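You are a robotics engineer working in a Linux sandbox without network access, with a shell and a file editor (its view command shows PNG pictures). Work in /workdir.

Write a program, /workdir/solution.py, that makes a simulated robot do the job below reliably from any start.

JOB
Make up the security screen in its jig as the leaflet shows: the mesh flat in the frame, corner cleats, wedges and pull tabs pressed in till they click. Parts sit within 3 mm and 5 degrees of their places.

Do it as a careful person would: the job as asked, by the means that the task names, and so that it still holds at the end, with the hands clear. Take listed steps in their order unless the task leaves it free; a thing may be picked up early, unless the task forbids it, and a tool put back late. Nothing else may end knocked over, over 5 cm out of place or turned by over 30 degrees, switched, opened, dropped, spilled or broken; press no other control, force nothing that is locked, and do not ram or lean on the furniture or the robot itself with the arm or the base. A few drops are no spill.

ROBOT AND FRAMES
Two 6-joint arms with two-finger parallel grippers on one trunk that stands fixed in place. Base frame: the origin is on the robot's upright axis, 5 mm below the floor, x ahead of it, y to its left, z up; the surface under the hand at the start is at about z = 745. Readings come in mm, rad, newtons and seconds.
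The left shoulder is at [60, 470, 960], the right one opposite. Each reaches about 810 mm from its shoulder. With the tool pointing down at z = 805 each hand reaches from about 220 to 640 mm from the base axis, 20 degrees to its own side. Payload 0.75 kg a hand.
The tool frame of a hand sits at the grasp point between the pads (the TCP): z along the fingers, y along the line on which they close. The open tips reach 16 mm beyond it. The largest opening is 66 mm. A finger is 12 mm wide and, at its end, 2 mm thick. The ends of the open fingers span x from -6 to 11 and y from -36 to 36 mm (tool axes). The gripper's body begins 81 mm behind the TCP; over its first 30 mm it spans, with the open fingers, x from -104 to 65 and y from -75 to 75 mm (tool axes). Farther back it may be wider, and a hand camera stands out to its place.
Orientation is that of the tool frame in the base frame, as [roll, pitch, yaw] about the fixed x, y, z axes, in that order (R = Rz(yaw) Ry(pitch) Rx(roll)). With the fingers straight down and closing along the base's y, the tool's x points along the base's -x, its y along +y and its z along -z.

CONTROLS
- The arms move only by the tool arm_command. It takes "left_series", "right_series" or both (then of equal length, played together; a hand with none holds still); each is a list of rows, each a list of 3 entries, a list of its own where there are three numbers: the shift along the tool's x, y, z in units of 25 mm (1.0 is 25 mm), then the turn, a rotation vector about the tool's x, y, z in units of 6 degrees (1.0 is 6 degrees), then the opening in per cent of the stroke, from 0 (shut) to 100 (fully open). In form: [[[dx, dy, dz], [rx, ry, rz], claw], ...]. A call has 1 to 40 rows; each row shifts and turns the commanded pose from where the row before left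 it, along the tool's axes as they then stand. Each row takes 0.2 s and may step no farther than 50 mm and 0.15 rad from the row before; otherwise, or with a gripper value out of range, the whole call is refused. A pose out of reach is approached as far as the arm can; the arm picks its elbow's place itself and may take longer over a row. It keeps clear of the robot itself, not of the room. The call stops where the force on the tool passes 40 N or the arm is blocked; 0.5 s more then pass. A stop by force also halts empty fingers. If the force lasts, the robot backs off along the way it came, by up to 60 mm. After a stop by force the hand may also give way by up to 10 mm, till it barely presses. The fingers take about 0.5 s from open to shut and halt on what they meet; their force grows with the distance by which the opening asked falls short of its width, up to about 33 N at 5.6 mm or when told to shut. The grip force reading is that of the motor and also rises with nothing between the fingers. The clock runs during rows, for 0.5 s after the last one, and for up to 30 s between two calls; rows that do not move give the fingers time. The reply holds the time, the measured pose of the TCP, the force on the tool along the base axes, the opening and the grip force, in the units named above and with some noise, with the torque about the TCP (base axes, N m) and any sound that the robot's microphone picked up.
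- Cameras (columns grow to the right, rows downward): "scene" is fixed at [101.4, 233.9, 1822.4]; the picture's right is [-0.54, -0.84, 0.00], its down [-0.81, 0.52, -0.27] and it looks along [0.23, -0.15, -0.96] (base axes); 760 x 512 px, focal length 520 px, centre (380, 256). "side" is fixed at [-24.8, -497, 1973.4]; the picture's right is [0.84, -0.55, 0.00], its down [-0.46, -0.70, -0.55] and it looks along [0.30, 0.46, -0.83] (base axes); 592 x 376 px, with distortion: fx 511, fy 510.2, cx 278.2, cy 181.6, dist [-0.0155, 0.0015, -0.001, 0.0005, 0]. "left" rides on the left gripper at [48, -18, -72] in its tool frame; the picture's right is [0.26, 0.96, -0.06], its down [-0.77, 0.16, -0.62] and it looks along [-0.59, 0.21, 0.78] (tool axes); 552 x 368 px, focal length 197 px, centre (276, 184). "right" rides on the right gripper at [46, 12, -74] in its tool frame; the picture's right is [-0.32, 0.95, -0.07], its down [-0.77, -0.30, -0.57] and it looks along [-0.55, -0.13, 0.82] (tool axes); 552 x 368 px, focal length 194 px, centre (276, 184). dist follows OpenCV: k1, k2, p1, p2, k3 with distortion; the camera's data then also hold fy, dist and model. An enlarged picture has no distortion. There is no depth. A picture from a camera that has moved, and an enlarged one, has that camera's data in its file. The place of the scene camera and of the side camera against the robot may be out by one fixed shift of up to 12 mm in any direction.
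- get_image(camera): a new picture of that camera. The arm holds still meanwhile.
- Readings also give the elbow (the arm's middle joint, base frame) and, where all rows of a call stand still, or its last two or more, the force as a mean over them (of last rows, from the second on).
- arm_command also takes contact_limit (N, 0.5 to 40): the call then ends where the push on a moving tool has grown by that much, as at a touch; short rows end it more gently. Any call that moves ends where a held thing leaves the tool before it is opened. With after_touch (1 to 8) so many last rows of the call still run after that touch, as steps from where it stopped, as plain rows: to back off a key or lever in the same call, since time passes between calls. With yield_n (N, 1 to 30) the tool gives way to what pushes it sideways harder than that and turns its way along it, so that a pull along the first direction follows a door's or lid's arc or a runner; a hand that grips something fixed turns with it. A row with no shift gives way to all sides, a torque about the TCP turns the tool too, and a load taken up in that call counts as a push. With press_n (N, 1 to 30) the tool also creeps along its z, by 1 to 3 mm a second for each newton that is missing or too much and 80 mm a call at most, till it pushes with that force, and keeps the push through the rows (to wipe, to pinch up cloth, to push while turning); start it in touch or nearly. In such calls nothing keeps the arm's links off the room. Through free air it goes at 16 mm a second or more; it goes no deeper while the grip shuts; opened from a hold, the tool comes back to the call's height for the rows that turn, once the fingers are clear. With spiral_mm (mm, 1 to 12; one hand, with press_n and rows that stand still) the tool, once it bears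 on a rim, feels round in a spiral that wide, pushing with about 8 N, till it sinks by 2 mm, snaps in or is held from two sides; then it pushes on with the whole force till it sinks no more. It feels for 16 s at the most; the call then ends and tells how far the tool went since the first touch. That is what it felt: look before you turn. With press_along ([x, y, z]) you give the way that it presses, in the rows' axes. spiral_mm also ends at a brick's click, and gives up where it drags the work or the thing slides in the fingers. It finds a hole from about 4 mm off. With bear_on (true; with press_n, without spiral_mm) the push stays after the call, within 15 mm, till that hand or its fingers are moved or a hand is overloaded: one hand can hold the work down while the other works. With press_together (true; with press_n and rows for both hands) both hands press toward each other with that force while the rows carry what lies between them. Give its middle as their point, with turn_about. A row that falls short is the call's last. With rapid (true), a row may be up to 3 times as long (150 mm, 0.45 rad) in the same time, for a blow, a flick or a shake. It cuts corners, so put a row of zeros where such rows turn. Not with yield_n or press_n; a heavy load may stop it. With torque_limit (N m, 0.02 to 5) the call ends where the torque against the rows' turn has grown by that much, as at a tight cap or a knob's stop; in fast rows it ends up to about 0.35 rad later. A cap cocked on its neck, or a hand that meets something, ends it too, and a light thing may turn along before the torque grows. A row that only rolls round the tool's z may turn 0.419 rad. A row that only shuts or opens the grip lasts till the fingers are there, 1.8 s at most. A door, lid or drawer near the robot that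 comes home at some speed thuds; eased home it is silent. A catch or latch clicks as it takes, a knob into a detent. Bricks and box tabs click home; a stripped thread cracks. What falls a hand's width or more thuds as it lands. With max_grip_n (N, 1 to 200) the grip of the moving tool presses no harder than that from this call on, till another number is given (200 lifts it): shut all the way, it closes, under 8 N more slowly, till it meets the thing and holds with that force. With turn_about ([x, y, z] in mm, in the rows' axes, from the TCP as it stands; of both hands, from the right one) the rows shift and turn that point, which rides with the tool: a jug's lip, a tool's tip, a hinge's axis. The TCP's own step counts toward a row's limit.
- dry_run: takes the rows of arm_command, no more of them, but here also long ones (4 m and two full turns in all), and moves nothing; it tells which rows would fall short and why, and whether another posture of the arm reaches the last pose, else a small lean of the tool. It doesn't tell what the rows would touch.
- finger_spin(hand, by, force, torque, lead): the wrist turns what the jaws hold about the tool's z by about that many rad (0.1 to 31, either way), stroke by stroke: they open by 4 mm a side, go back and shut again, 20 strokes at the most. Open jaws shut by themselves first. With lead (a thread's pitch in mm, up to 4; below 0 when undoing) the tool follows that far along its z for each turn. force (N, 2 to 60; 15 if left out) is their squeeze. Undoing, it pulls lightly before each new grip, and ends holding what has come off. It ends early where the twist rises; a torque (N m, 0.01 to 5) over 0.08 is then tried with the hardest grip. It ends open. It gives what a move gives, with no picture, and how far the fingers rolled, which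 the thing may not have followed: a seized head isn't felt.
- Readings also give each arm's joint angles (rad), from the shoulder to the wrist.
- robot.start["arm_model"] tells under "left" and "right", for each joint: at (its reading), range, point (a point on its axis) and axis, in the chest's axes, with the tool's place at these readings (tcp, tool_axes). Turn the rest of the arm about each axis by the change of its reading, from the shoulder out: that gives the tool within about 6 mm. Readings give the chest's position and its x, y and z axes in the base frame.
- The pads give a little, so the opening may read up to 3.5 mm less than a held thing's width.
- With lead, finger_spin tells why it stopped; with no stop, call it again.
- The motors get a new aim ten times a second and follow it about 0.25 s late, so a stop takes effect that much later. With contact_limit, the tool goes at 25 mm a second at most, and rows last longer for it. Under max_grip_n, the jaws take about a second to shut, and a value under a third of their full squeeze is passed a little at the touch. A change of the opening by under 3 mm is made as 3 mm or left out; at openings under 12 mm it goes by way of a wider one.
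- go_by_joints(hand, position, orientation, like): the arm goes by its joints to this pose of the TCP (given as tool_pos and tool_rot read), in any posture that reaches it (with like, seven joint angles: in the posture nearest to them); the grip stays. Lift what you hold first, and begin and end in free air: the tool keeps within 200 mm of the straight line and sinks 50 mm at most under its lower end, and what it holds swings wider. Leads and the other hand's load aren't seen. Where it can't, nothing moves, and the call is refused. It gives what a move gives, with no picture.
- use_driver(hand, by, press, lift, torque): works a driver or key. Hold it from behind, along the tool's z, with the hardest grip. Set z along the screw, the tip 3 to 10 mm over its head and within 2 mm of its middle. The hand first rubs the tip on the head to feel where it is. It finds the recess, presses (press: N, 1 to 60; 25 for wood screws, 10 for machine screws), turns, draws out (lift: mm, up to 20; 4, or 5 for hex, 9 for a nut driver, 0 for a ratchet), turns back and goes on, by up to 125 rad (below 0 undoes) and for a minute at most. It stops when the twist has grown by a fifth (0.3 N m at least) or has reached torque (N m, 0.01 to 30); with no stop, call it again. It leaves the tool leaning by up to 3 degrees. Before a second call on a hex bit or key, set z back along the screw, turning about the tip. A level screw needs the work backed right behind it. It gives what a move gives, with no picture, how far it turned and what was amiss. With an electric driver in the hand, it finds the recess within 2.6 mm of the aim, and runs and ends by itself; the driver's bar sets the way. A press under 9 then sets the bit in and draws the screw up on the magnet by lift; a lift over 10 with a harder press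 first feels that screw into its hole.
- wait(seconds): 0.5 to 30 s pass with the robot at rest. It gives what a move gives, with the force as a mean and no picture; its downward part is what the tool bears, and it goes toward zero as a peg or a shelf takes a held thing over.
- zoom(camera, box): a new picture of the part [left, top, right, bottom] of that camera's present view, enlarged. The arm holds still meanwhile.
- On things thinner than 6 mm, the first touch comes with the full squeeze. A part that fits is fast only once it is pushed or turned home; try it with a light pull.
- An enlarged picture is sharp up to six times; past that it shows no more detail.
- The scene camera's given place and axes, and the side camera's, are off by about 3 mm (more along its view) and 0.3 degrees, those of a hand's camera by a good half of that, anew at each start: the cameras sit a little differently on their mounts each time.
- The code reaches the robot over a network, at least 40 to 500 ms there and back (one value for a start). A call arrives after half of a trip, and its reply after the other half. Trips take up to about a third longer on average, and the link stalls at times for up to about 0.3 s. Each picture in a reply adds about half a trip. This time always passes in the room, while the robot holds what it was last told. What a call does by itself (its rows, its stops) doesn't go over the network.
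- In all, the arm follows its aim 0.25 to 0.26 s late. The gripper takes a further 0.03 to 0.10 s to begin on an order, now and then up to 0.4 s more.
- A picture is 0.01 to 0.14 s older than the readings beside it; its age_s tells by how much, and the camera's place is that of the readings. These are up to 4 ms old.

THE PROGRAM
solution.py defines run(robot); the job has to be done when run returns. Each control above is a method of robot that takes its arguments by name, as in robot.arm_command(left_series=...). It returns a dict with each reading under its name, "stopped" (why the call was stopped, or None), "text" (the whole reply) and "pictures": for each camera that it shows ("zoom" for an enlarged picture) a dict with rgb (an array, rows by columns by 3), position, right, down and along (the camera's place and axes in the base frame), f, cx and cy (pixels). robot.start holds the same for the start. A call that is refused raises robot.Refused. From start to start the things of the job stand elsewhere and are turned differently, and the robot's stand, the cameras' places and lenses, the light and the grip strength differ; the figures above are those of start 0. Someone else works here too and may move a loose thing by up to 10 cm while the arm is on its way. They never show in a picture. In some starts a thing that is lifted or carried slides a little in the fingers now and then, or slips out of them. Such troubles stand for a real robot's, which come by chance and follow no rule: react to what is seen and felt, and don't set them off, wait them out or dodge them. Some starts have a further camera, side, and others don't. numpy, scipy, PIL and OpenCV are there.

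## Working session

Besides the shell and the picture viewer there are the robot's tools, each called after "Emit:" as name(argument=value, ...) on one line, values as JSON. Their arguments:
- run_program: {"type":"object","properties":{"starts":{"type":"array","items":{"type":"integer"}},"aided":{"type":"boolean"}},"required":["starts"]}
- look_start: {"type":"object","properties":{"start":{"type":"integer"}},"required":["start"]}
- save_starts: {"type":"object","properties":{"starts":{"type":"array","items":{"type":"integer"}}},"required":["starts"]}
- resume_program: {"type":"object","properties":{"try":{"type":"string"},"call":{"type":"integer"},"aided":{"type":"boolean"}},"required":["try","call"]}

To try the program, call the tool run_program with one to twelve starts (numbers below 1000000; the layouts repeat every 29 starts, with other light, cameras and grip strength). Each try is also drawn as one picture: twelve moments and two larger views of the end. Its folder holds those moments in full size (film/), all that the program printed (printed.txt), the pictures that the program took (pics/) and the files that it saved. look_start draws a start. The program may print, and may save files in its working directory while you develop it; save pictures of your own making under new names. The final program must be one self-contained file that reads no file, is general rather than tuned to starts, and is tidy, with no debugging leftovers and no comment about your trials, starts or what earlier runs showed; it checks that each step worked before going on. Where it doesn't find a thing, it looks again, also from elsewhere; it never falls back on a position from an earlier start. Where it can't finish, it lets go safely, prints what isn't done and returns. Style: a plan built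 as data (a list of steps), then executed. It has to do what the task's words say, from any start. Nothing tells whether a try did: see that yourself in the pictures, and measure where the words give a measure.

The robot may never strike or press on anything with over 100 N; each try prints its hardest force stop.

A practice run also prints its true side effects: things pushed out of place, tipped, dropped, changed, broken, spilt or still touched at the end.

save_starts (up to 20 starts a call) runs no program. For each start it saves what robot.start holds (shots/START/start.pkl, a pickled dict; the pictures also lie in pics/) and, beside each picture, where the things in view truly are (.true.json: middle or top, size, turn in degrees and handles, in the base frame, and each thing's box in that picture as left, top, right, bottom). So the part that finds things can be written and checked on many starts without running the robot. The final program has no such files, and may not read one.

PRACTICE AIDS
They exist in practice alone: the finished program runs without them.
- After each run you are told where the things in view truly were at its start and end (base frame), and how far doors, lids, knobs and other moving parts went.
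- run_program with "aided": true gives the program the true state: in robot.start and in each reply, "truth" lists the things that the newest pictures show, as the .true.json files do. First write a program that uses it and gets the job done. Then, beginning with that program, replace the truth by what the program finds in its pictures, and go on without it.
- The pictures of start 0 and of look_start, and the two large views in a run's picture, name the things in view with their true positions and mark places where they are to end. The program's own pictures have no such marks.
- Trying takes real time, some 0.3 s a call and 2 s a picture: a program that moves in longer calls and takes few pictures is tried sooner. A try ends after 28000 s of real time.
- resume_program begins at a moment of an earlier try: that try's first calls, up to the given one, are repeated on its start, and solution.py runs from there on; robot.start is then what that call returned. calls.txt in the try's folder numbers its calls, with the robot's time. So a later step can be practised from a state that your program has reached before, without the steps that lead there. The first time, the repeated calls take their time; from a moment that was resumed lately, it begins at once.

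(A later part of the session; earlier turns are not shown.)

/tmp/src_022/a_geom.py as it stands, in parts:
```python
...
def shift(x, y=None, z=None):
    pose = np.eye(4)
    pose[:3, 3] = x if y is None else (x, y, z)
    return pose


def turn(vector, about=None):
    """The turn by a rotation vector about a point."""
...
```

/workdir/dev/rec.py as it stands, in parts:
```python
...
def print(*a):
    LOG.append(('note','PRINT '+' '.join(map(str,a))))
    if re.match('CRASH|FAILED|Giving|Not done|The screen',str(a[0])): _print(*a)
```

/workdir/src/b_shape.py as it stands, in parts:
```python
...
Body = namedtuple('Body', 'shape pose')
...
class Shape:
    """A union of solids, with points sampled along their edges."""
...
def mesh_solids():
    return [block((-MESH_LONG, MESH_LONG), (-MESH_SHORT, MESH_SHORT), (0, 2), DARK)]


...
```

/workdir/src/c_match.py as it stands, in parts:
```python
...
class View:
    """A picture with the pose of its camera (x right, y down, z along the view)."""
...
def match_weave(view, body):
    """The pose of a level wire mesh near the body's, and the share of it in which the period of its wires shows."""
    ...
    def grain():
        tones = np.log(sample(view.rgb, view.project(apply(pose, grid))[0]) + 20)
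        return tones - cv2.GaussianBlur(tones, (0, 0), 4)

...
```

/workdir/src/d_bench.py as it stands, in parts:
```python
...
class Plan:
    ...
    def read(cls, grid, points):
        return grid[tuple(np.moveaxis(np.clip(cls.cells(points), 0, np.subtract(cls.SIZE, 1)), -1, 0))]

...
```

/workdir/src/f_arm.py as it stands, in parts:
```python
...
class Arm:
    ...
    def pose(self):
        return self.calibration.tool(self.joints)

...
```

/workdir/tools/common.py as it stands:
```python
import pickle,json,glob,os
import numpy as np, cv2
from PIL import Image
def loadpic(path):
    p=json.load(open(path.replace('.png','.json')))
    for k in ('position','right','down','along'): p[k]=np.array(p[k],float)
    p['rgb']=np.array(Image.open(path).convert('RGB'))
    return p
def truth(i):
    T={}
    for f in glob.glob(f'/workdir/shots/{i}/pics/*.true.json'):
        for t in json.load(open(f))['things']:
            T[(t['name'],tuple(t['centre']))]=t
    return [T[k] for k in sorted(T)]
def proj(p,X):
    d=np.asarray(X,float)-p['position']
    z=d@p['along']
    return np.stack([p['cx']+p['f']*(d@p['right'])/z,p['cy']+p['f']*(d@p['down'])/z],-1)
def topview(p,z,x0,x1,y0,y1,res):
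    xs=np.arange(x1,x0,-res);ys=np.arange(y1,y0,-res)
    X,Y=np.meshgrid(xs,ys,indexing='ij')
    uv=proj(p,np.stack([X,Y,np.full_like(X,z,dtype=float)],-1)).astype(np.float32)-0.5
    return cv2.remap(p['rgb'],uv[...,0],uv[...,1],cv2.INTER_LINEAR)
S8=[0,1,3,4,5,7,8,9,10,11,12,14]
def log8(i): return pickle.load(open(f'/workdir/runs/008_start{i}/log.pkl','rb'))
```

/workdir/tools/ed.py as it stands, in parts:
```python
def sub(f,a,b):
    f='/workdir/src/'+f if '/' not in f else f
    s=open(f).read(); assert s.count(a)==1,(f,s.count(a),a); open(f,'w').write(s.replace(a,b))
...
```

```bash
cd /workdir && cat src/d_bench.py; cat dev/env.py
```

```text
# ---------------------------------------------------------------- what lies on the bench

# faces: the ways a part can lie, the usual ones first; tint: the weights of log colour that make it stand out.
Kind = namedtuple('Kind', 'name shape outline count symmetric tint faces rare_faces')
YELLOWISH, GREENISH, LIGHT, DIM = (1.0, 0.3, -0.9), (-1.3, 1.4, -0.25), (0.3, 0.3, 0.3), (-0.35, -0.2, -0.05)
TABLE_HEIGHT = 742.0
CERTAIN, SURE, LIKELY = 1.3, 1.05, 0.75
UNDRAWN = {'board': 1.0, 'mesh': 0.62}  # These don't look like their drawings, so their likeness is taken for granted.
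HALF_TURN = turn(np.pi * Z)


def rolled(*angles):
    return [turn(angle * DEG * X) for angle in angles]


def trapezium(length, width, mitre=0.0):
    x, y = length / 2, width / 2
    return np.array([(-x, -y), (x, -y), (x - mitre, y), (mitre - x, y), (-x, -y)])


def part_kinds(scale):
    """The kinds of loose things, the large ones first."""
    angle = np.array([(-24, -24), (24, -24), (24, -9), (-9, -9), (-9, 24), (-24, 24), (-24, -24)])
    flat, toppled, anyhow = (rolled(0), []), (rolled(0), rolled(180, 90, -90)), (rolled(0, 49, 90, 180), [])
    rows = (('board', board_solids(), trapezium(140, 156), 1, True, YELLOWISH, *flat),
            ('mesh', mesh_solids(), trapezium(178, 118), 1, True, DIM, *flat),
            ('long bar', bar_solids(FRAME_LONG, False), trapezium(239, 36, 36), 2, False, GREENISH, *toppled),
            ('short bar', bar_solids(FRAME_SHORT, True), trapezium(179, 36, 36), 2, False, GREENISH, *toppled),
            ('long wedge', wedge_solids(103.5, 92), trapezium(207, 16), 2, True, DIM, *anyhow),
            ('short wedge', wedge_solids(57, 56.4), trapezium(114, 16), 2, True, DIM, *anyhow),
            ('cleat', cleat_solids(), angle, 4, False, LIGHT, *toppled),
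            ('tab', tab_solids(), trapezium(28, 28), 2, True, DIM, rolled(90, 0), []))
    return {name: Kind(name, Shape(solids, scale), outline * scale, *rest) for name, solids, outline, *rest in rows}


class Thing:
    """A loose thing, with the covariance of its pose about its middle and how well its model fitted the picture."""

    def __init__(self, kind, pose, doubt, merit=SURE):
        self.kind, self.pose, self.doubt, self.merit = kind, pose, doubt, merit
        self.clicked = self.seated = self.unclear = False

    @property
    def body(self):
        return Body(self.kind.shape, self.pose)

    @property
    def middle(self):
        return apply(self.pose, self.kind.shape.middle)


def corners_of(body):
    return apply(body.pose, body.shape.corners)


def lying(shape, face, x, y, yaw, floor):
    """The pose of a shape that lies on the given face, with its middle above (x, y)."""
    pose = turn(yaw * Z) @ face @ shift(-shape.middle)
    return shift(x, y, floor - apply(pose, shape.corners)[:, 2].min()) @ pose


class Plan:
    """A picture as seen from straight above, for finding outlines."""
    STEP, CORNER, SIZE = 2.5, np.array([100.0, -800.0]), (340, 640)
    PLACES = np.moveaxis(np.indices(SIZE), 0, -1) * STEP + CORNER

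    def __init__(self, view, beyond_table):
        self.view, self.height = view, TABLE_HEIGHT + 10
        pixels = view.project(np.dstack([self.PLACES, np.full(self.SIZE, self.height)]))[0]
        tones = cv2.GaussianBlur(np.log(sample(view.rgb, pixels) + 20), (0, 0), 0.9)
        reach = np.min([np.linalg.norm(self.PLACES - point[:2], axis=2) for point in SHOULDERS.values()], 0)
        self.shown = view.shows(pixels) & ~beyond_table
        self.free = self.shown & (reach < 780) & (np.abs(self.PLACES - (600, 30)) < (405, 660)).all(2)
        self.contrast = cv2.morphologyEx(tones, cv2.MORPH_GRADIENT, np.ones((3, 3))).max(2)
        self.even = self.free & (self.contrast < 0.12)
        self.cast = np.median(tones[self.even], axis=0) if self.even.any() else np.zeros(3, np.float32)
        self.tones, self.ground = tones - self.cast, np.full(self.SIZE, -0.08, np.float32)
        self.change, self.changed = np.zeros(self.SIZE, np.float32), np.zeros(self.SIZE, bool)
        self.murky = np.zeros(self.SIZE, bool)  # Where dark parts show only as a change.

    @classmethod
    def cells(cls, points):
        return np.round((points[..., :2] - cls.CORNER) / cls.STEP).astype(np.int32)

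    @classmethod
    def area(cls, points):
        """The cells within the hull of the points."""
        mask = np.zeros(cls.SIZE, np.uint8)
        return cv2.fillConvexPoly(mask, cv2.convexHull(cls.cells(points)[:, ::-1]), 1).astype(bool)

    @classmethod
    def read(cls, grid, points):
        return grid[tuple(np.moveaxis(np.clip(cls.cells(points), 0, np.subtract(cls.SIZE, 1)), -1, 0))]

    def lifted(self, place, height):
        """Where a thing that shows at this place of the plan really is, if it is that high."""
        eye = self.view.pose[:3, 3]
        return eye[:2] + (place - eye[:2]) * (eye[2] - height) / (eye[2] - self.height)

    def beyond_table(self):
        """The cells outside the hull of the even patches that have the table's colour."""
        count, labels = cv2.connectedComponents(cv2.erode(np.uint8(self.even), np.ones((7, 7))))
        grey = [k for k in range(1, count) if np.ptp(np.median(self.tones[labels == k], axis=0)) < 0.18]
        return self.free & ~self.area(self.PLACES[cv2.dilate(np.uint8(np.isin(labels, grey)), np.ones((11, 11))) > 0])

    def compare(self, earlier):
        """Marks the cells around which things look otherwise than in an earlier plan."""
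        change = self.tones - earlier.tones
        change -= np.median(change[self.free], axis=0)
        self.change = np.abs(change - cv2.blur(np.clip(change, -0.05, 0.05), (61, 61))).mean(2)
        self.changed = cv2.blur(np.float32(self.change > 0.08), (11, 11)) > 0.1

    def cover(self, body, but=False):
        """Rules out what the body hides."""
        eye, corners = self.view.pose[:3, 3], corners_of(body)
        stretch = (eye[2] - self.height) / np.maximum(eye[2] - corners[:, 2:], 20)
        self.free &= ~self.area(eye + (corners - eye) * stretch) | but

    def note(self, thing):
        """Takes in a known thing.  Wedges lie on the board, and a dropped part may lie on the mesh or the frame."""
        if thing.kind.name == 'board':
            self.ground[self.area(corners_of(thing.body))] = -0.4
        elif thing.merit >= SURE or thing.seated:
            self.cover(thing.body, self.changed & (thing.seated or thing.kind.name == 'mesh'))

    def outlines(self, corners, tint, count, yaws, where=True, rims=False):
        """The best (score, place, yaw) at which a line through the corners shows, with the tint to its left.

        With rims, the tint may also be in the line alone.
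        """
        slope = np.array(np.gradient(np.maximum(self.tones @ np.float32(tint), self.ground)))
        slope = np.where(self.murky & (tint == DIM), np.gradient(np.maximum(self.change, 0.05)), slope)
        slope *= self.shown / np.sqrt((slope ** 2).sum(0) + 0.02 ** 2)
        radius = np.linalg.norm(corners, axis=1).max()
        rim = int(radius / self.STEP) + 3
        slope = np.pad(slope, ((0, 0), (rim, rim), (rim, rim)))
        best, angles = np.zeros(self.SIZE, np.float32), np.zeros(self.SIZE)
        for yaw in np.arange(*yaws, 3.5 / radius):
            turned, sides = np.asarray(corners) @ turn(yaw * Z)[:2, :2].T, []
            for a, b in zip(turned, turned[1:]):
                inward = np.float32(unit(b - a)[::-1] * (-1, 1))
                field = inward[0] * slope[0] + inward[1] * slope[1]
                if rims:
                    field = np.maximum(field, -0.8 * np.roll(field, -np.round(1.6 * inward).astype(int), (0, 1)))
                points = np.linspace(a, b, 4 + int(np.linalg.norm(b - a) / 22))[1:-1] - inward
                cells = np.round(points / self.STEP).astype(int) + rim
                sides.append(sum(field[i:i + self.SIZE[0], j:j + self.SIZE[1]] for i, j in cells) / len(cells))
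            score = 0.6 * sum(sides) / len(sides) + 0.4 * np.minimum.reduce(sides)
            angles[score > best] = yaw
            best = np.maximum(best, score)
        best, found = (best + 0.2 * self.changed) * self.free * where, []
        for _ in range(count):
            cell = np.unravel_index(best.argmax(), self.SIZE)
            found.append((best[cell], self.PLACES[cell], angles[cell]))
            best[np.linalg.norm(self.PLACES - self.PLACES[cell], axis=2) < 15] = 0
        return found


def overlap(*things):
    """The share of the smaller of two things' footprints that lies within the other."""
    first, second = (Plan.area(corners_of(thing.body)) for thing in things)
    return (first & second).sum() / max(min(first.sum(), second.sum()), 1)


class Bench:
    """The jig and the things around it, as the scene camera shows them."""

    def __init__(self, robot):
        self.robot = robot
        self.things, self.lost, self.vain_searches = [], [], Counter()
        self.fixtures = {f'trunk {k}': Body(Shape([solid]), np.eye(4)) for k, solid in enumerate(trunk_solids())}
        self.overview = self.latest = self.earlier = self.scale = self.kinds = self.footprints = None
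        self.beyond_table = np.zeros(Plan.SIZE, bool)

    @property
    def jig(self):
        return self.fixtures['jig'].pose

    def bodies(self, *but):
        return [*self.fixtures.values(), *(thing.body for thing in self.things if thing not in but)]

    def of_kind(self, name):
        return [thing for thing in self.things if thing.kind.name == name]

    def loose(self, name):
        return [thing for thing in self.of_kind(name) if not thing.seated]

    def on_jig(self, point):
        return (np.abs(apply(inv(self.jig), point)) < self.fixtures['jig'].shape.high)[:2].all()

    def in_board(self, kind, pose):
        """Whether this is the pose of a wedge that stands in a groove of the board."""
        places = [inv(board.pose) @ pose for board in self.of_kind('board') if 'wedge' in kind.name]
        return any(place[2, 2] > 0.97 and abs(wrap(4 * heading(place))) < 4 * 8 * DEG
                   and np.abs(place[:2, 3]).max() < 80 * self.scale for place in places)

    def lose(self, thing):
        self.things.remove(thing)
        self.lost.append(thing)

    def times_lost(self, thing):
        return sum(other.kind is thing.kind and np.linalg.norm(other.middle - thing.middle) < 10 for other in self.lost)

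    def prepared(self, view, kind, point):
        return view.woven(point) if kind.name == 'mesh' else view

    def look(self):
        self.overview = View(self.robot.get_image(camera='scene')['pictures']['scene'])
        return Plan(self.overview, self.beyond_table)

    def close_up(self, point, radius):
        view = self.overview
        pixel, depth = view.project(point)
        half = view.size * np.clip(view.focal * (radius + 15) / depth / view.size[1], 1 / 12, 1 / 2)
        pixel = np.clip(pixel, half, view.size - half)
        box = np.clip(np.r_[pixel - half, pixel + half], 0, np.tile(view.size, 2))
        return View(self.robot.zoom(camera='scene', box=box.tolist())['pictures']['zoom'])

    def find_jig(self):
        """Finds the jig, whose apparent size gives the size of all parts, and the leaflet behind it."""
        plan, trials = self.look(), []
        for scale in (0.94, 0.98, 1.02, 1.06):
            trials.append((*plan.outlines(trapezium(280, 220) * scale, YELLOWISH, 1, (0, np.pi))[0], scale))
        _, place, yaw, scale = max(trials, key=lambda trial: trial[0])
        pose = shift(*place, TABLE_HEIGHT + PLATE * scale) @ turn((yaw - np.pi) * Z)
        view = self.close_up(pose[:3, 3], 185)
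        eye = view.pose[:3, 3]
        for size in (5.0, 1.0):
            ray = np.r_[unit(pose[:3, 3] - eye), 0, 0, 0] * 5 * size
            doubt = doubt_of(size, (0.02, 0.02, 0.3 * size)) + np.outer(ray, ray)
            found = match([(view, [])], [Body(Shape(jig_solids(), scale), pose)], pose[:3, 3], doubt)
            pose = found.motion @ pose
            ratio = (eye[2] - TABLE_HEIGHT) / (eye[2] - pose[2, 3] + PLATE * scale)
            pose[:3, 3], scale = eye + ratio * (pose[:3, 3] - eye), scale * ratio
        if found.share < 0.35:
            raise Trouble('the jig is not to be seen')
        self.scale, self.kinds, self.beyond_table = scale, part_kinds(scale), plan.beyond_table()
        self.fixtures['jig'] = Body(Shape(jig_solids(), scale), pose)

        behind = (plan.PLACES - pose[:2, 3]) @ pose[:2, :2]
        where = (np.abs(behind[..., 0]) < 250) & (behind[..., 1] > 110) & (behind[..., 1] < 330)
        lower_edge = [(x, 0) for x in (-215, -100, 0, 100, 215)]
        score, place, yaw = plan.outlines(lower_edge, LIGHT, 1, (-120 * DEG, -60 * DEG), where)[0]
        if score > 0.2:
            self.fixtures['leaflet'] = Body(Shape(leaflet_solids()), shift(*place, TABLE_HEIGHT) @ turn(yaw * Z))

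    def floor_under(self, points, *but):
        return heights_under(points, self.bodies(*but), TABLE_HEIGHT)

    def free_places(self, thing, face):
        """Poses in which the thing could lie firmly on the table or on the work, and how awkward they are."""
        shape, jig = thing.kind.shape, self.fixtures['jig']
        worktop, work, heights = Plan.area(self.footprints), Plan.area(corners_of(jig)), np.full(Plan.SIZE, TABLE_HEIGHT)
        heights[work] = self.floor_under(Plan.PLACES[work], thing)
        for body in self.bodies(thing, *(other for other in self.things if other.seated)):
            if body is not jig:
                heights[Plan.area(corners_of(body))] = np.inf
        explained = cv2.dilate(np.uint8(work | Plan.area(corners_of(thing.body))), np.ones((13, 13)))
        strange = cv2.dilate(np.uint8(self.latest.contrast > 0.2) * (1 - explained), np.ones((7, 7)))
        points = shape.points[np.argsort(shape.rank)[:60]]
        spread = apply(lying(shape, face, 0, 0, 0, 0), points)[:, :2]
        ends = np.c_[spread > 0.4 * spread.max(0), spread < 0.4 * spread.min(0)]
        found = []
        for level in (0, PLATE, PLATE + STOP_HEIGHT, PLATE + BAR_HEIGHT):
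            floor = TABLE_HEIGHT + level * self.scale
            room = cv2.distanceTransform(np.uint8(heights < floor + 1), cv2.DIST_L2, 3) * Plan.STEP * worktop
            middles = Plan.PLACES[::6, ::6][((room > 10) & (work | (level == 0)))[::6, ::6]]
            poses = np.array([lying(shape, face, 0, 0, yaw * DEG, floor) for yaw in range(0, 360, 10)])
            poses = (np.array([shift(x, y, 0) for x, y in middles]).reshape(-1, 1, 4, 4) @ poses).reshape(-1, 4, 4)
            outline = points @ poses[:, :2, :3].transpose(0, 2, 1) + poses[:, None, :2, 3]
            least, borne = Plan.read(room, outline).min(1), Plan.read(heights, outline) > floor - 1
            hidden = (level > 0) * (0.5 + 9 * thing.unclear) + 1.5 * (level > PLATE + STOP_HEIGHT and thing.kind.tint == DIM)
            costs = (np.linalg.norm(poses[:, :2, 3] - self.jig[:2, 3], axis=1) / 1500 + hidden
                     + 2 * np.maximum(1 - least / 40, 0) ** 2 + 0.8 * (1 - borne.mean(1))
                     + 6 * Plan.read(strange, outline).any(1))
            firm = (least > 8) & (borne @ ends).all(1)
            found.append((poses[firm], costs[firm]))
        return (np.concatenate(column) for column in zip(*found))

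    def support(self, kind, face, place, yaw):
        """The height of what a thing at this place would lie on, and whether it would lie level."""
        shape = kind.shape
        if kind.name == 'board':
            return TABLE_HEIGHT, True
        if kind.name == 'mesh':
            return TABLE_HEIGHT + REST_HEIGHT, True
        pose = lying(shape, face, *place, yaw, TABLE_HEIGHT)
        if self.in_board(kind, pose):
            return TABLE_HEIGHT + BOARD_FLOOR * self.scale, True
        low, floor = np.percentile(self.floor_under(apply(pose, shape.points[shape.rank < 0.1])), (20, 75))
        return floor, floor - low < 1

    def examine(self, plan, kind, place, yaw, faces):
        """Takes a closer look at an outline; gives the thing in the pose that fits best."""
        shape, trials, sight, view = kind.shape, [], None, None
        for face in faces:
            floor, level = self.support(kind, face, place, yaw)
            lean = 1.0 if level else 4.0
            x, y = plan.lifted(place, floor + 0.7 * np.ptp(apply(face, shape.corners)[:, 2]))
            if not view:
                sight = self.close_up([x, y, floor], shape.radius) if plan.view is self.overview else plan.view
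                view = self.prepared(sight, kind, [x, y, floor])
                view.glaring = kind.tint == GREENISH and plan.read(plan.tones, place).mean() > -0.1
            ways = 4 if shape.radius < 45 or kind.name == 'board' else 2
            for way in range(ways // 2 if kind.symmetric and abs(face[2, 2]) > 0.99 else ways):
                pose = lying(shape, face, x, y, yaw + way * 2 * np.pi / ways, floor)
                axes = turn(heading(pose) * Z)
                roll = 4.0 if kind.name == 'tab' else 0.5 * lean ** 2
                slack = 9.0 if kind.name in UNDRAWN else 4.0
                doubt = doubt_of((slack, slack, 0.2 * lean ** 2), (roll, 0.1 * lean ** 2, 220 / shape.radius), axes)
                found = match([(view, self.bodies())], [Body(shape, pose)], apply(pose, shape.middle), doubt)
                doubt = doubt_of((1.5 * lean, 1.5 * lean, lean), (2 * roll + 2, lean, 50 / shape.radius), axes)
                thing = Thing(kind, found.motion @ pose, doubt)
                like = UNDRAWN.get(kind.name) or likeness(sight, thing.body, self.bodies(), TABLE_HEIGHT, plan.cast)
                thing.merit = min(like + found.share, 5 * like) * ~Plan.read(self.beyond_table, thing.middle)
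                thing.unclear = kind.tint == DIM and (not level or self.on_jig(thing.middle))
                trials.append((like + found.share / 2 + 0.02 * (face is kind.faces[0]), thing))
            if level and floor > TABLE_HEIGHT + 1 and trials[0][1].merit > SURE:
                break
        return max(trials, key=lambda trial: trial[0])[1]

    def missing(self, kind):
        return len(self.of_kind(kind.name)) < kind.count

    def candidates(self, plan, kind, where):
        """Adds the missing things of this kind that the plan shows beyond doubt; gives the doubtful ones."""
        for thing in self.things:
            plan.note(thing)
        doubtful, yaws = [], (0, np.pi * (2 - kind.symmetric))
        for score, place, yaw in plan.outlines(kind.outline, kind.tint, 12, yaws, where, kind.name not in UNDRAWN):
            if score > 0.4 and self.missing(kind) and plan.read(plan.free, place):
                thing = self.examine(plan, kind, place, yaw, kind.faces)
                if thing.merit < LIKELY and score > 0.7 and kind.rare_faces:
                    thing = self.examine(plan, kind, place, yaw, kind.faces + kind.rare_faces)
                telling = np.clip(score - 0.78, 0, 0.17) * (thing.unclear and plan.read(plan.murky, place))
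                thing.merit += min(score, 1) - 0.8 + 5 * telling - 0.1 * self.times_lost(thing)
                if thing.merit >= (SURE if kind.name in UNDRAWN else CERTAIN):
                    self.things.append(thing)
                    plan.note(thing)
                elif thing.merit > LIKELY - 0.1 * self.vain_searches[kind.name]:
                    doubtful.append(thing)
        return doubtful

    def fill_in(self, doubtful):
        """Takes the best of the doubtful things for those that are missing, unless another part lies there."""
        for thing in sorted(doubtful, key=lambda thing: -thing.merit):
            rivals = [other for other in self.things if not (other.seated or {thing.kind.name, other.kind.name} & {*UNDRAWN})]
            if self.missing(thing.kind) and all(overlap(thing, other) < 0.4 for other in rivals):
                self.things.append(thing)

    def find(self, plan, wanted, elsewhere=False):
        """Looks for the wanted kind all over the plan, and for other missing things in the given cells."""
        doubtful = [thing for thing in self.loose(wanted) if thing.merit < SURE]
        self.things = [thing for thing in self.things if thing not in doubtful]
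        for kind in self.kinds.values():
            where = kind.name == wanted or elsewhere
            found = self.candidates(plan, kind, where) if self.missing(kind) and np.any(where) else []
            if kind.name in UNDRAWN:
                self.fill_in(found)
            else:
                doubtful += found
        self.fill_in(doubtful)

    def mesh_on_frame(self, margin=0.0):
        """The pose of the mesh against the frame, taken to lie half sunk into its recess; None if it isn't there."""
        shape, pose = self.kinds['mesh'].shape, self.jig @ shift((BAR_LEDGE + BAR_HEIGHT) / 2 * self.scale * Z)
        view = self.close_up(pose[:3, 3], shape.radius + margin)
        pose, share = match_weave(view, Body(shape, pose))
        frame = [thing.body for thing in self.things if thing.seated]
        if share < 0.33 or not frame:
            return None
        sights = [(view, [Body(shape, pose), self.fixtures['jig']])]
        return inv(match(sights, frame, self.jig[:3, 3], doubt_of((1.5, 1.5, 0.01), (0.01, 0.01, 0.5))).motion) @ pose

    def survey(self, wanted, anew):
        """Looks for the wanted kind, and for other things where something has changed since the last look anew.

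        Things on the jig are left as they are known, as the hands have seen them better.
        """
        def holds_good(thing):
            moved = plan.changed[Plan.area(corners_of(thing.body))].mean() > 0.1
            return self.on_jig(thing.middle) or not moved and (thing.merit >= SURE or thing.kind.name != wanted)

        plan, work = self.look(), Plan.area(corners_of(self.fixtures['jig']))
        plan.compare(self.latest or plan)
        self.things, self.latest = list(filter(holds_good, self.things)), plan
        plan.compare(self.earlier or plan)
        plan.murky = work & (not anew)
        boards = set(self.of_kind('board'))
        if 'leaflet' in self.fixtures:
            plan.cover(self.fixtures['leaflet'])
        if wanted == 'mesh' and not self.of_kind('mesh'):
            pose = self.mesh_on_frame()
            self.things += [Thing(self.kinds['mesh'], pose, doubt_of(2, 1))] * (pose is not None)
        self.find(plan, wanted, not self.earlier or plan.changed)
        for board in set(self.of_kind('board')) - boards:
            self.things.remove(board)
            self.things.append(self.examine(plan, board.kind, board.middle[:2], heading(board.pose), rolled(0)))
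        if anew or not self.earlier:
            self.earlier = plan
        for mesh in self.of_kind('mesh'):
            under = shift(*mesh.middle[:2], TABLE_HEIGHT) @ turn(heading(mesh.pose) * Z)
            self.fixtures.setdefault('rest', Body(Shape(rest_solids()), under))
        if self.footprints is None:
            self.footprints = np.vstack([corners_of(self.fixtures['jig']), *(corners_of(t.body) for t in self.things)])


import sys,glob,pickle,time,os
os.environ.setdefault('OMP_NUM_THREADS','1');os.environ.setdefault('OPENBLAS_NUM_THREADS','1')
sys.path.insert(0,'/workdir/tools')
from common import loadpic,log8,S8,truth,Image
for f in sorted(glob.glob('/workdir/src/*.py')): exec(compile(open(f).read(),f,'exec'))
np.set_printoptions(linewidth=200,suppress=True,precision=2)
def overlay(view,bodies,others=(),g=0.7,im=None,col=(0,255,255)):
    if im is None: im=np.ascontiguousarray((255*(view.rgb/255.)**g).astype('uint8'))
    e=visible_edges(view,bodies,list(others))
    if len(e.points)==0: return im
    pl,ev=edge_peaks(view,e,3,2); ok=((abs(pl)<1.2*e.blur[:,None])&(ev>.3)).any(1)
    for u,o in zip(view.project(e.points)[0],ok): cv2.circle(im,(int(u[0]*16),int(u[1]*16)),12,col if o else (255,0,0),-1,cv2.LINE_AA,4)
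    return im
def sheet(ims,cols=3,w=480,out='/tmp/a.png'):
    h=int(w*ims[0].shape[0]/ims[0].shape[1]); ims=[cv2.resize(i,(w,h),interpolation=cv2.INTER_AREA) for i in ims]
    while len(ims)%cols: ims.append(ims[0]*0)
    Image.fromarray(np.vstack([np.hstack(ims[k:k+cols]) for k in range(0,len(ims),cols)])).save(out)
def label(im,t): cv2.putText(im,t,(4,16),0,.55,(0,0,0),3);cv2.putText(im,t,(4,16),0,.55,(255,255,0),1); return im
def readpose(s,h):
    T=shift(np.array(s[h+'_tool_pos'],float));T[:3,:3]=Rotation.from_euler('xyz',s[h+'_tool_rot']).as_matrix();return T
class FakeScene:
    def __init__(s,i):
        L=log8(i); s.L=L
        s.full=[l for l in L if l[0]=='pic' and l[2]=='full'][0]; s.truth=pickle.load(open('/workdir/dev/truth%d.pkl'%i,'rb')); s.full=s.full[4]
        T=[l[1]['rgb'].astype('f4') for l in L if l[0]=='tile']; F=cv2.resize(s.full['rgb'].astype('f4'),(2280,1536))
        for k in range(9):
            r=F[k//3*512:][:512,k%3*760:][:,:760]; T[k]=T[k]*np.median((r+1)/(T[k]+1))
        s.big=np.vstack([np.hstack(T[k:k+3]) for k in(0,3,6)]); s.n=0
    def get_image(s,camera): return {'pictures':{'scene':s.full}}
    def zoom(s,camera,box):
        s.n+=1; l,t,r,b=box; k=760/(r-l); p=dict(s.full); p.update(f=p['f']*k,cx=(p['cx']-l)*k,cy=(p['cy']-t)*k)
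        M=np.array([[3/k,0,3*l+1.5/k-.5],[0,3/k,3*t+1.5/k-.5]])
        p['rgb']=np.clip(cv2.warpAffine(s.big,M,(760,512),flags=cv2.WARP_INVERSE_MAP|cv2.INTER_CUBIC),0,255).astype('u1')
        return {'pictures':{'zoom':p}}
def loadbench(i):
    s,F,T=pickle.load(open('/workdir/dev/bench/bench%d.pkl'%i,'rb')); b=Bench(None); b.scale=s; b.kinds=part_kinds(s)
    b.fixtures.update({k:Body({'jig':Shape(jig_solids(),s),'leaflet':Shape(leaflet_solids()),'rest':Shape(rest_solids())}[k],v) for k,v in F.items() if k in('jig','leaflet','rest')})
    b.things=[Thing(b.kinds[n],p,doubt_of(1,1)) for n,p in T if abs(p[1,3])<590 or p[1,3]>0]; b.footprints=np.vstack([apply(p,s.corners) for s,p in [b.fixtures['jig']]+[t.body for t in b.things]]); return b
def topmap(b,extra=(),k=0.36):
    im=np.full((int(760*k),int(1400*k),3),235,'u1'); P=lambda p:np.c_[(700-p[:,1])*k,(900-p[:,0])*k].round().astype('i4')
    for s in SHOULDERS.values():
        for r in (590,700): cv2.circle(im,tuple(int(v) for v in P(s[None])[0]),int(r*k),(150,150,255),1,cv2.LINE_AA)
    for shape,pose in sorted([*b.bodies(),*extra],key=lambda o:o.pose[2,3]):
        cv2.fillConvexPoly(im,cv2.convexHull(P(apply(pose,shape.corners))),[int(c*.85) for c in shape.colours[0]],cv2.LINE_AA)
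    return im
def loadlog(r): return pickle.load(open('/workdir/runs/%s/log.pkl'%r,'rb'))
def logpic(L,n):
    c=[l for l in L if l[0]=='call' and l[1]==n][0]; p=dict(list(c[4]['pictures'].values())[0]); p['rgb']=cv2.imdecode(p['rgb'],1); return p
def picnums(L,a,b): return [l[1] for l in L if l[0]=='call' and a<=l[1]<=b and l[2] in('get_image','zoom') and isinstance(l[4],dict)]
def bright(p,g=.7): return np.ascontiguousarray((255*(p['rgb']/255.)**g).astype('u1'))
class Replay:
    def __init__(s,r):
        s.L=loadlog(r); s.S=[l[1] for l in s.L if l[0]=='shapes'][0]; s.cache={}; s.M=[]; n=0
        for l in s.L:
            if l[0]=='call': n=l[1]
            if l[0]=='match': s.M.append((n,l))
    def shape(s,k):
        if k not in s.cache: s.cache[k]=Shape([Solid(*x) for x in s.S[k][0]],s.S[k][1])
        return s.cache[k]
    def B(s,bs): return [Body(s.shape(k),p.astype(float)) for k,p in bs]
    def args(s,l):
        sights,bodies,pivot,doubt=l[5]; out=[]
        for n,w,pose,o in sights:
            v=View(logpic(s.L,n),pose); out.append((v.woven(w[0]) if w else v,s.B(o)))
        return out,s.B(bodies),pivot,doubt
    def pick(s,who,a=0,b=1e9): return [(n,l) for n,l in s.M if a<=n<=b and re.search(who,l[1])]
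    def draw(s,n,l,again=False,k=0,filt=False):
        sights,bodies,pivot,doubt=s.args(l)
        if again: m=match(sights,bodies,pivot,doubt); M,sh=m.motion,m.share
        else: M,sh=twisted(np.eye(4),l[4],pivot),l[2]
        v,o=sights[k]
        return label(overlay(v,[Body(b.shape,M@b.pose) for b in bodies],o,im=np.ascontiguousarray((v.smooth*1.5).clip(0,255).astype('u1')) if filt else None),'%d %s %.2f'%(n,l[1],sh))
class Dummy: pass
def state_at(r,n,L=None):
    """Fitter as saved at the last step end before call n."""
    L=L or loadlog(r); k=0; blob=None
    for l in L:
        if l[0]=='call': k=l[1]
        if l[0]=='state' and k<=n: blob=l[1]
    rb=Dummy(); rb.start=dict([l[1] for l in L if l[0]=='start'][0]); rb.start['pictures']={k:{**p,'rgb':cv2.imdecode(p['rgb'],1)} for k,p in rb.start['pictures'].items()}
    f=Fitter(rb); src=open('/workdir/dev/dbg.py').read(); exec(src[src.index('def load_state'):src.index('RESUME=')],globals()); load_state(f,blob); return f
def scenes(L): return [l[1] for l in L if l[0]=='call' and l[2]=='get_image' and l[3]['camera']=='scene']
class LogScene:
    """Serves a logged scene picture and the logged zooms that followed it."""
    def __init__(s,L,n):
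        s.full=logpic(L,n); s.z=[]; s.hit=s.n=0
        for l in L:
            if l[0]=='call' and l[1]==n: s.truth=l[4].get('truth')
            if l[0]=='call' and l[1]>n:
                if l[2]!='zoom': break
                s.z.append((np.array(l[3]['box']),logpic(L,l[1])))
    def get_image(s,camera): return {'pictures':{'scene':s.full}}
    def zoom(s,camera,box):
        s.n+=1; l,t,r,b=box; m=.12*(r-l); C=[(B[2]-B[0],k) for k,(B,p) in enumerate(s.z) if B[0]<l+1.5*m and B[1]<t+m and B[2]>r-1.5*m and B[3]>b-m]
        if C: s.hit+=1; return {'pictures':{'zoom':s.z[min(C)[1]][1]}}
        k=760/(r-l); p=dict(s.full); p.update(f=p['f']*k,cx=(p['cx']-l)*k,cy=(p['cy']-t)*k)
        p['rgb']=cv2.warpAffine(p['rgb'],np.array([[1/k,0,l+.5/k-.5],[0,1/k,t+.5/k-.5]]),(760,512),flags=cv2.WARP_INVERSE_MAP|cv2.INTER_CUBIC)
        return {'pictures':{'zoom':p}}
```

```bash
cd /workdir && cat src/c_match.py | sed -n '/^def match_weave/,/^class Calibration/p' | head -70; cat runs/024_start63/pics/593_zoom.json; ls -la --time-style=full-iso runs/024_start63/pics | tail -4; ls -la --time-style=full-iso runs/024_start63 runs/024_start62| head -30; cat dev/t_weave.py | head -20; grep -n "def loadpic" -A8 tools/common.py
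```

```text
def match_weave(view, body):
    """The pose of a level wire mesh near the body's, and the share of it in which the period of its wires shows."""
    (shape, pose), fine, size = body, 6, 2560
    pitch, marks = WIRE_PITCH * shape.high[0] / MESH_LONG, np.arange(-65, 65, 1 / fine)
    grid, wave = np.dstack(np.meshgrid(pitch * marks, pitch * marks, 1.0, indexing='ij')), np.exp(2j * np.pi * marks)
    halves, crossings = shape.high[:2] / pitch, marks[::fine]

    def grain():
        tones = np.log(sample(view.rgb, view.project(apply(pose, grid))[0]) + 20)
        return tones - cv2.GaussianBlur(tones, (0, 0), 4)

    def ripple(axis, middles=marks, breadth=3.3):
        """From 0 to 1, how clearly the wires that run along the axis show: along it, in strips with these middles."""
        strips = np.exp(-0.5 * ((marks - np.c_[middles]) / breadth) ** 2) / (2.5 * breadth * fine)
        energy = (np.abs(np.tensordot(grain(), strips * wave, (1 - axis, 1))) ** 2).sum(1)
        return energy / (energy + 0.022 ** 2)

    power = np.float32(np.fft.fftshift((np.abs(np.fft.fft2(grain(), (size, size), (0, 1))) ** 2).sum(2)))
    yaws = np.linspace(-45, 135, 9000, endpoint=False) * DEG
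    rings = size / fine * np.linspace(0.97, 1.02, 25)[:, None, None] * np.c_[np.sin(yaws), np.cos(yaws)]
    ring = sample(power, size / 2 + rings).max(0).reshape(2, -1).sum(0)
    pose = pose @ turn(yaws[gaussian_filter1d(ring, 8).argmax()] * Z)
    # The middle of the mesh is at a crossing of two wires; the ends of the wires tell at which.
    pose = pose @ shift(*(np.angle(-ripple(axis).sum(1) @ wave) * pitch / (2 * np.pi) for axis in (0, 1)), 0)
    woven, window = np.minimum(ripple(0), ripple(1).T), [2 * round(fine * half) + 1 for half in halves]
    shares = np.array([cv2.blur(woven, window[::-way])[::fine, ::fine] for way in SIDES])
    crosswise, *crossing = np.unravel_index(shares.argmax(), shares.shape)
    pose, near = pose @ shift(*(pitch * crossings[crossing]), 0) @ turn(crosswise * np.pi / 2 * Z), np.arange(-2, 3)
    ends = [(np.abs(marks - np.c_[near]) < halves[axis]) @ ripple(axis, [0], 0.4 * halves[1 - axis]) for axis in (0, 1)]
    return pose @ shift(*(pitch * near[sums.argmax()] for sums in ends), 0), shares.max()


def doubt_of(shifts, turns, axes=np.eye(3)):
    """The covariance of a twist from its deviations, in mm and degrees, along the given axes."""
    frame = np.kron(np.eye(2), axes[:3, :3])
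    return frame @ np.diag(np.r_[np.ones(3) * shifts, np.ones(3) * turns * DEG] ** 2) @ frame.T


{"position": [623.8, -83.6, 1945.5], "right": [0.2371, 0.9715, 0.0], "down": [0.9473, -0.2312, -0.2216], "along": [-0.2153, 0.0525, -0.9751], "f": 2643.2, "cx": 553.7, "cy": -130.0, "age_s": 0.017}-rw-r--r-- 1 agent agent    194 1970-01-01 00:00:00.000000000 +0000 576_right.json
-rw-r--r-- 1 agent agent 322899 1970-01-01 00:00:00.000000000 +0000 576_right.png
-rw-r--r-- 1 agent agent    197 1970-01-01 00:00:00.000000000 +0000 593_zoom.json
-rw-r--r-- 1 agent agent 613093 1970-01-01 00:00:00.000000000 +0000 593_zoom.png
runs/024_start62:
total 119440
drwxr-xr-x   4 agent agent      4096 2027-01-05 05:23:39.196811607 +0000 .
drwxr-xr-x 100 agent agent      4096 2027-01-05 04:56:51.652743803 +0000 ..
-rw-r--r--   1 agent agent     24842 1970-01-01 00:00:00.000000000 +0000 calls.txt
drwxr-xr-x   2 agent agent      4096 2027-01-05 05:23:31.412811278 +0000 film
-rw-r--r--   1 agent agent   1399114 1970-01-01 00:00:00.000000000 +0000 film.png
-rw-r--r--   1 agent agent 120703314 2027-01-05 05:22:59.708809941 +0000 log.pkl
drwxr-xr-x   2 agent agent     20480 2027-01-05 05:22:39.310880139 +0000 pics
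-rw-r--r--   1 agent agent        23 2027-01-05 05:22:59.570321450 +0000 printed.txt
-rw-r--r--   1 agent agent    125953 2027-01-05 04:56:31.751213054 +0000 solution.py

runs/024_start63:
total 1512
drwxr-xr-x   4 agent agent    4096 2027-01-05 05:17:47.784796785 +0000 .
drwxr-xr-x 100 agent agent    4096 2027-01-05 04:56:51.652743803 +0000 ..
-rw-r--r--   1 agent agent   11824 1970-01-01 00:00:00.000000000 +0000 calls.txt
drwxr-xr-x   2 agent agent    4096 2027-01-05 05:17:47.592796777 +0000 film
-rw-r--r--   1 agent agent 1373665 1970-01-01 00:00:00.000000000 +0000 film.png
drwxr-xr-x   2 agent agent   20480 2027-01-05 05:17:07.257716087 +0000 pics
-rw-r--r--   1 agent agent       0 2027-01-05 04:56:32.376742990 +0000 printed.txt
-rw-r--r--   1 agent agent  125953 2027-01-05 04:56:32.072607704 +0000 solution.py
exec(open('/workdir/dev/env.py').read())
import os
if not os.path.exists('/tmp/weave.pkl'):
    C=[]
    for r in sorted(glob.glob('/workdir/runs/0*_start*/log.pkl')):
        r=r.split('/')[3]
        if int(r[:3])<17: continue
        L=loadlog(r); N=[l for l in L if l[0]=='call' and l[2]=='zoom' and 'mesh_on_frame' in l[5] and 'watch_sheet' in l[5]][:9]
        if not N: continue
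        try: b=state_at(r,N[0][1],L).bench
        except Exception as e: print(r,e); continue
        for l in N:
            T=l[4].get('truth',[]); m=[t for t in T if 'sheet' in t['name']]; bars=[t for t in T if 'bar' in t['name']]
            if not m or len(bars)<4: continue
            d=(np.array(m[0]['centre'])-np.mean([t['centre'] for t in bars],0))@b.jig[:3,:3]
            C.append((r,l[1],list(l[4]['pictures'].values())[0],b.jig,b.scale,d))
    pickle.dump(C,open('/tmp/weave.pkl','wb'))
out={}
for r,n,p,jig,s,d in pickle.load(open('/tmp/weave.pkl','rb')):
    v=View({**p,'rgb':cv2.imdecode(p['rgb'],1)}); pose=jig@shift((BAR_LEDGE+BAR_HEIGHT)/2*s*Z)
4:def loadpic(path):
5-    p=json.load(open(path.replace('.png','.json')))
6-    for k in ('position','right','down','along'): p[k]=np.array(p[k],float)
7-    p['rgb']=np.array(Image.open(path).convert('RGB'))
8-    return p
9-def truth(i):
10-    T={}
11-    for f in glob.glob(f'/workdir/shots/{i}/pics/*.true.json'):
12-        for t in json.load(open(f))['things']:
```

```bash
cd /workdir && cat tools/ed.py; cat > /tmp/t63.py <<'E'
exec(open('/workdir/dev/env.py').read())
import resource
p=loadpic('/workdir/runs/024_start63/pics/593_zoom.png'); v=View(p)
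print(resource.getrusage(0).ru_maxrss/1e3)
ray=v.pose[:3,:3]@np.array([(380-p['cx'])/p['f'],(256-p['cy'])/p['f'],1]); c=v.pose[:3,3]+ray*(760-v.pose[2,3])/ray[2]
t=time.time(); r=match_weave(v,Body(Shape(mesh_solids(),1.0),shift(*c)@turn(-np.pi/2*Z))); print(r,time.time()-t)
print(resource.getrusage(0).ru_maxrss/1e3)
E
python3 /tmp/t63.py; cat /sys/fs/cgroup/memory.events /sys/fs/cgroup/memory.max /sys/fs/cgroup/memory.peak 2>/dev/null; dmesg 2>/dev/null | tail -3; df -h /workdir | tail -1; du -sh runs
```

```text
def sub(f,a,b):
    f='/workdir/src/'+f if '/' not in f else f
    s=open(f).read(); assert s.count(a)==1,(f,s.count(a),a); open(f,'w').write(s.replace(a,b))
def between(f,a,b,new):
    f='/workdir/src/'+f if '/' not in f else f
    s=open(f).read(); assert s.count(a)==1,(f,s.count(a),a); i=s.index(a); j=s.index(b,i+1) if b else len(s); open(f,'w').write(s[:i]+new+s[j:])
106.396
(array([[  -0.11,    0.99,    0.  ,  516.38],
       [  -0.99,   -0.11,    0.  , -136.47],
       [   0.  ,    0.  ,    1.  ,  760.  ],
       [   0.  ,    0.  ,    0.  ,    1.  ]]), np.float64(0.6019467452250954)) 1.629974603652954
647.5
/dev/vda        252G   18G   64G  22% /
16G	runs
```

```bash
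cd /workdir && python3 - <<'E'
exec(open('tools/ed.py').read())
sub('c_match.py',"""    power = np.float32(np.fft.fftshift((np.abs(np.fft.fft2(grain(), (size, size), (0, 1))) ** 2).sum(2)))
""","""    layers = (np.pad(np.float32(layer), (0, size - len(marks))) for layer in np.moveaxis(grain(), 2, 0))
    power = np.fft.fftshift(sum((cv2.dft(layer, flags=cv2.DFT_COMPLEX_OUTPUT) ** 2).sum(2) for layer in layers))
""")
E
python3 /tmp/t63.py; python3 tools/show.py 024_start61 453 645 n | cut -c1-170; sed -n '/^def bar_solids/,/^def board_solids/p' src/b_shape.py; grep -n "^[A-Z_, ]* = " src/b_shape.py
```

```text
106.54
(array([[  -0.11,    0.99,    0.  ,  516.38],
       [  -0.99,   -0.11,    0.  , -136.47],
       [   0.  ,    0.  ,    1.  ,  760.  ],
       [   0.  ,    0.  ,    0.  ,    1.  ]]), np.float64(0.6019467452250954)) 1.4278013706207275
269.636
453    seat right cost 1.6 at [-52.9   0.   10.9] z [28.  0.] off [ 0.5  0.3 -0.9 -0.9 -0.1  0. ] click True
453 STEP 10 near long wedge
461    survey lw1.3[ 340 -279  749]
472    watch_load TRUE d[-6  4 10] tilt 0 vs 2
472    pick w 14.2 in hand [-0.3  0.5  0.8 -0.1  0.2 -0.1]
474    watch_load TRUE d[-4  0  7] tilt 2 vs 1
481    watch_load TRUE d[-4  3  6] tilt 1 vs 0
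484    watch_load TRUE d[-4  3  6] tilt 1 vs 0
487    lower [ 1.   0.3  3.9  0.1 -0.2  0.1]
489    press 6.0 False
490    watch_load TRUE d[-4  3  6] tilt 2 vs 2
496    press 30.0 False
497    watch_load TRUE d[-4  3  7] tilt 2 vs 3
500    review False [ 0.  0. -0.  0.  0.  0.] TRUE d[-3  6 11] tilt 2 vs 0
500    seat right cost 0.8 at [-52.9   0.    9.4] z [10.  0.] off [ 0.  0. -0.  0.  0.  0.] click False
508    touch 4.3
513 arm_command stopped in row 2 (left hand): the force on the tool passed its limit at 49 N (the readings are from after the stop); the commanded pose is now the measure
513    press 30.0 False
515    review False [ 0.  0. -0.  0.  0.  0.] TRUE d[-3  5 11] tilt 2 vs 0
522    touch 3.2
527 arm_command stopped in row 2 (left hand): the force on the tool passed its limit at 40 N (the readings are from after the stop); the commanded pose is now the measure
527    press 33.0 False
529    review False [ 0.  0. -0.  0.  0.  0.] TRUE d[-3  5 11] tilt 2 vs 0
536    touch 6.0
540 arm_command stopped in row 2 (left hand): the force on the tool passed its limit at 47 N (the readings are from after the stop); the commanded pose is now the measure
540    press 36.0 False
542    review False [ 0.  0. -0.  0.  0.  0.] TRUE d[-3  6 11] tilt 2 vs 0
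551    watch_load TRUE d[-3  1  7] tilt 3 vs 1
551    pick w 14.2 in hand [ 3.3  0.1  3.2 -0.2 -0.6  0.5]
553    watch_load TRUE d[-3 -2  7] tilt 3 vs 0
560    watch_load TRUE d[-4 -4  9] tilt 2 vs 3
565    watch_load TRUE d[-4 -4 10] tilt 2 vs 0
567    watch_load TRUE d[-5 -6 10] tilt 2 vs 1
569    watch_load TRUE d[-5 -6 10] tilt 3 vs 0
572    lower [-0.3 -0.6  3.9 -0.   0.2  0.1]
574    press 6.0 False
575    watch_load TRUE d[-5 -5 11] tilt 3 vs 0
579 arm_command stopped in row 2 (left hand): the force on the tool passed its limit at 43 N (the readings are from after the stop); the commanded pose is now the measure
579    press 30.0 False
580    watch_load TRUE d[-5 -5 11] tilt 3 vs 0
583    review True [-1.2  0.8  4.7 -1.  -1.7  0.4] TRUE d[-4 -4  7] tilt 2 vs 2
583    seat left cost 0.7 at [52.9  0.   9.4] z [-10.   0.] off [-1.2  0.8  4.7 -1.  -1.7  0.4] click False
591 arm_command stopped in row 3 (left hand): the held thing left the tool; the commanded pose is now the measured one ['stopped in row 3 (left hand): the held thing left
591   ! pick the long wedge slipped out of the fingers
591   ! seat the long wedge slipped out of the fingers
591 PRINT near long wedge: the long wedge slipped out of the fingers
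609    survey 
642 PRINT near long wedge: no long wedge is to be found
642 PRINT FAILED near long wedge it has not worked after many attempts
644 STEP 11 right short wedge
def bar_solids(half, pocket):
    """Origin under the middle of the outer wall, y inward."""
    steps = (0, 2.4, 14.8, 20.9, 27.3, 29.3, BAR_WIDTH)
    heights = (BAR_HEIGHT, BAR_FLOOR, BAR_HEIGHT, BAR_FLOOR, BAR_HEIGHT, BAR_LEDGE)
    solids = [Solid([[(end * (half - 0.35 - y), y, z) for y, z in ((a, 0), (b, 0), (b, h), (a, h))]
                     for end in SIDES], GREEN) for a, b, h in zip(steps, steps[1:], heights)]
    ribs = [block((end * 13.3, end * 19), (2.4, 14.8), (BAR_FLOOR, BAR_HEIGHT), GREEN) for end in SIDES]
    return solids + ribs * pocket


def cleat_solids():
    """Origin under the outer corner, the legs along x and y."""
    head, plug = ((0.3, 48.3), (0.3, 15.2)), ((2.7, 47.3), (2.7, 14.5))
    return ([block(*head[::way], (7.8, 15.6), WHITE, 1.0) for way in SIDES]
            + [block(*plug[::way], (0, 7.8), WHITE, foot=(1.2, 1.8)) for way in SIDES])


def wedge_solids(half, tongue):
    """Origin under the middle of the tongue, x along it."""
    return [block((-half, half), (-8, 8), (7, 15), DARK, 1.5),
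            block((-tongue, tongue), (-3, 3), (0, 7), DARK, foot=(1.1, 1.4))]


def tab_solids():
    """Origin under the middle of the plug, x along it."""
    return [block((-13, 13), (-5.8, 5.8), (0, 7.8), DARK, foot=(1.2, 1.8)),
            block((-16, 16), (-6.7, 6.7), (7.8, 12), DARK, 0.9),
            block((-13, 13), (-3.5, 3.5), (12, 28.6), DARK, 2.0)]


def mesh_solids():
    return [block((-MESH_LONG, MESH_LONG), (-MESH_SHORT, MESH_SHORT), (0, 2), DARK)]


def rest_solids():
    """The room that the rest takes up under the mesh, however it is turned."""
    rest = block((-51, 51), (-29, 29), (0, REST_HEIGHT - 3), BROWN)
    return [Solid(apply(turn(angle * DEG * Z), rest.rings), BROWN) for angle in (-30, 0, 30)]


def board_solids():
7:GREY, YELLOW, BROWN, GREEN = (120, 120, 118), (215, 180, 105), (190, 140, 80), (48, 92, 60)
8:WHITE, DARK, BLACK = (225, 222, 210), (58, 58, 56), (44, 44, 44)
42:    SPACING = 1.2
113:SIDES = (1, -1)
114:QUARTERS = tuple(itertools.product(SIDES, SIDES))
115:FRAME_LONG, FRAME_SHORT = 120.0, 90.0
116:BAR_WIDTH, BAR_HEIGHT, BAR_FLOOR, BAR_LEDGE = 36.0, 14.0, 6.0, 11.4
117:PLATE, STOP_HEIGHT, REST_HEIGHT, BOARD_FLOOR = 12.0, 6.8, 26.5, 9.0
118:MESH_LONG, MESH_SHORT, WIRE_PITCH = 90.0, 60.0, 60 / 23
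177:TIP, HAND_CAMERA = np.array([3.4, 0.0, 15.4]), np.array([47.0, 0.0, -73.0])
178:FINGER_SECTIONS = ((15.4, -1.3, 8.6, -0.1, 0.7), (-30, -16.3, 17.9, 3.6, 20.5), (-62, -30, 26, 5, 36))
200:GRIPPER = Shape([block((-104, 65), (-75, 75), (-111, -81), BLACK), block((-60, 60), (-60, 60), (-230, -111), BLACK),
```

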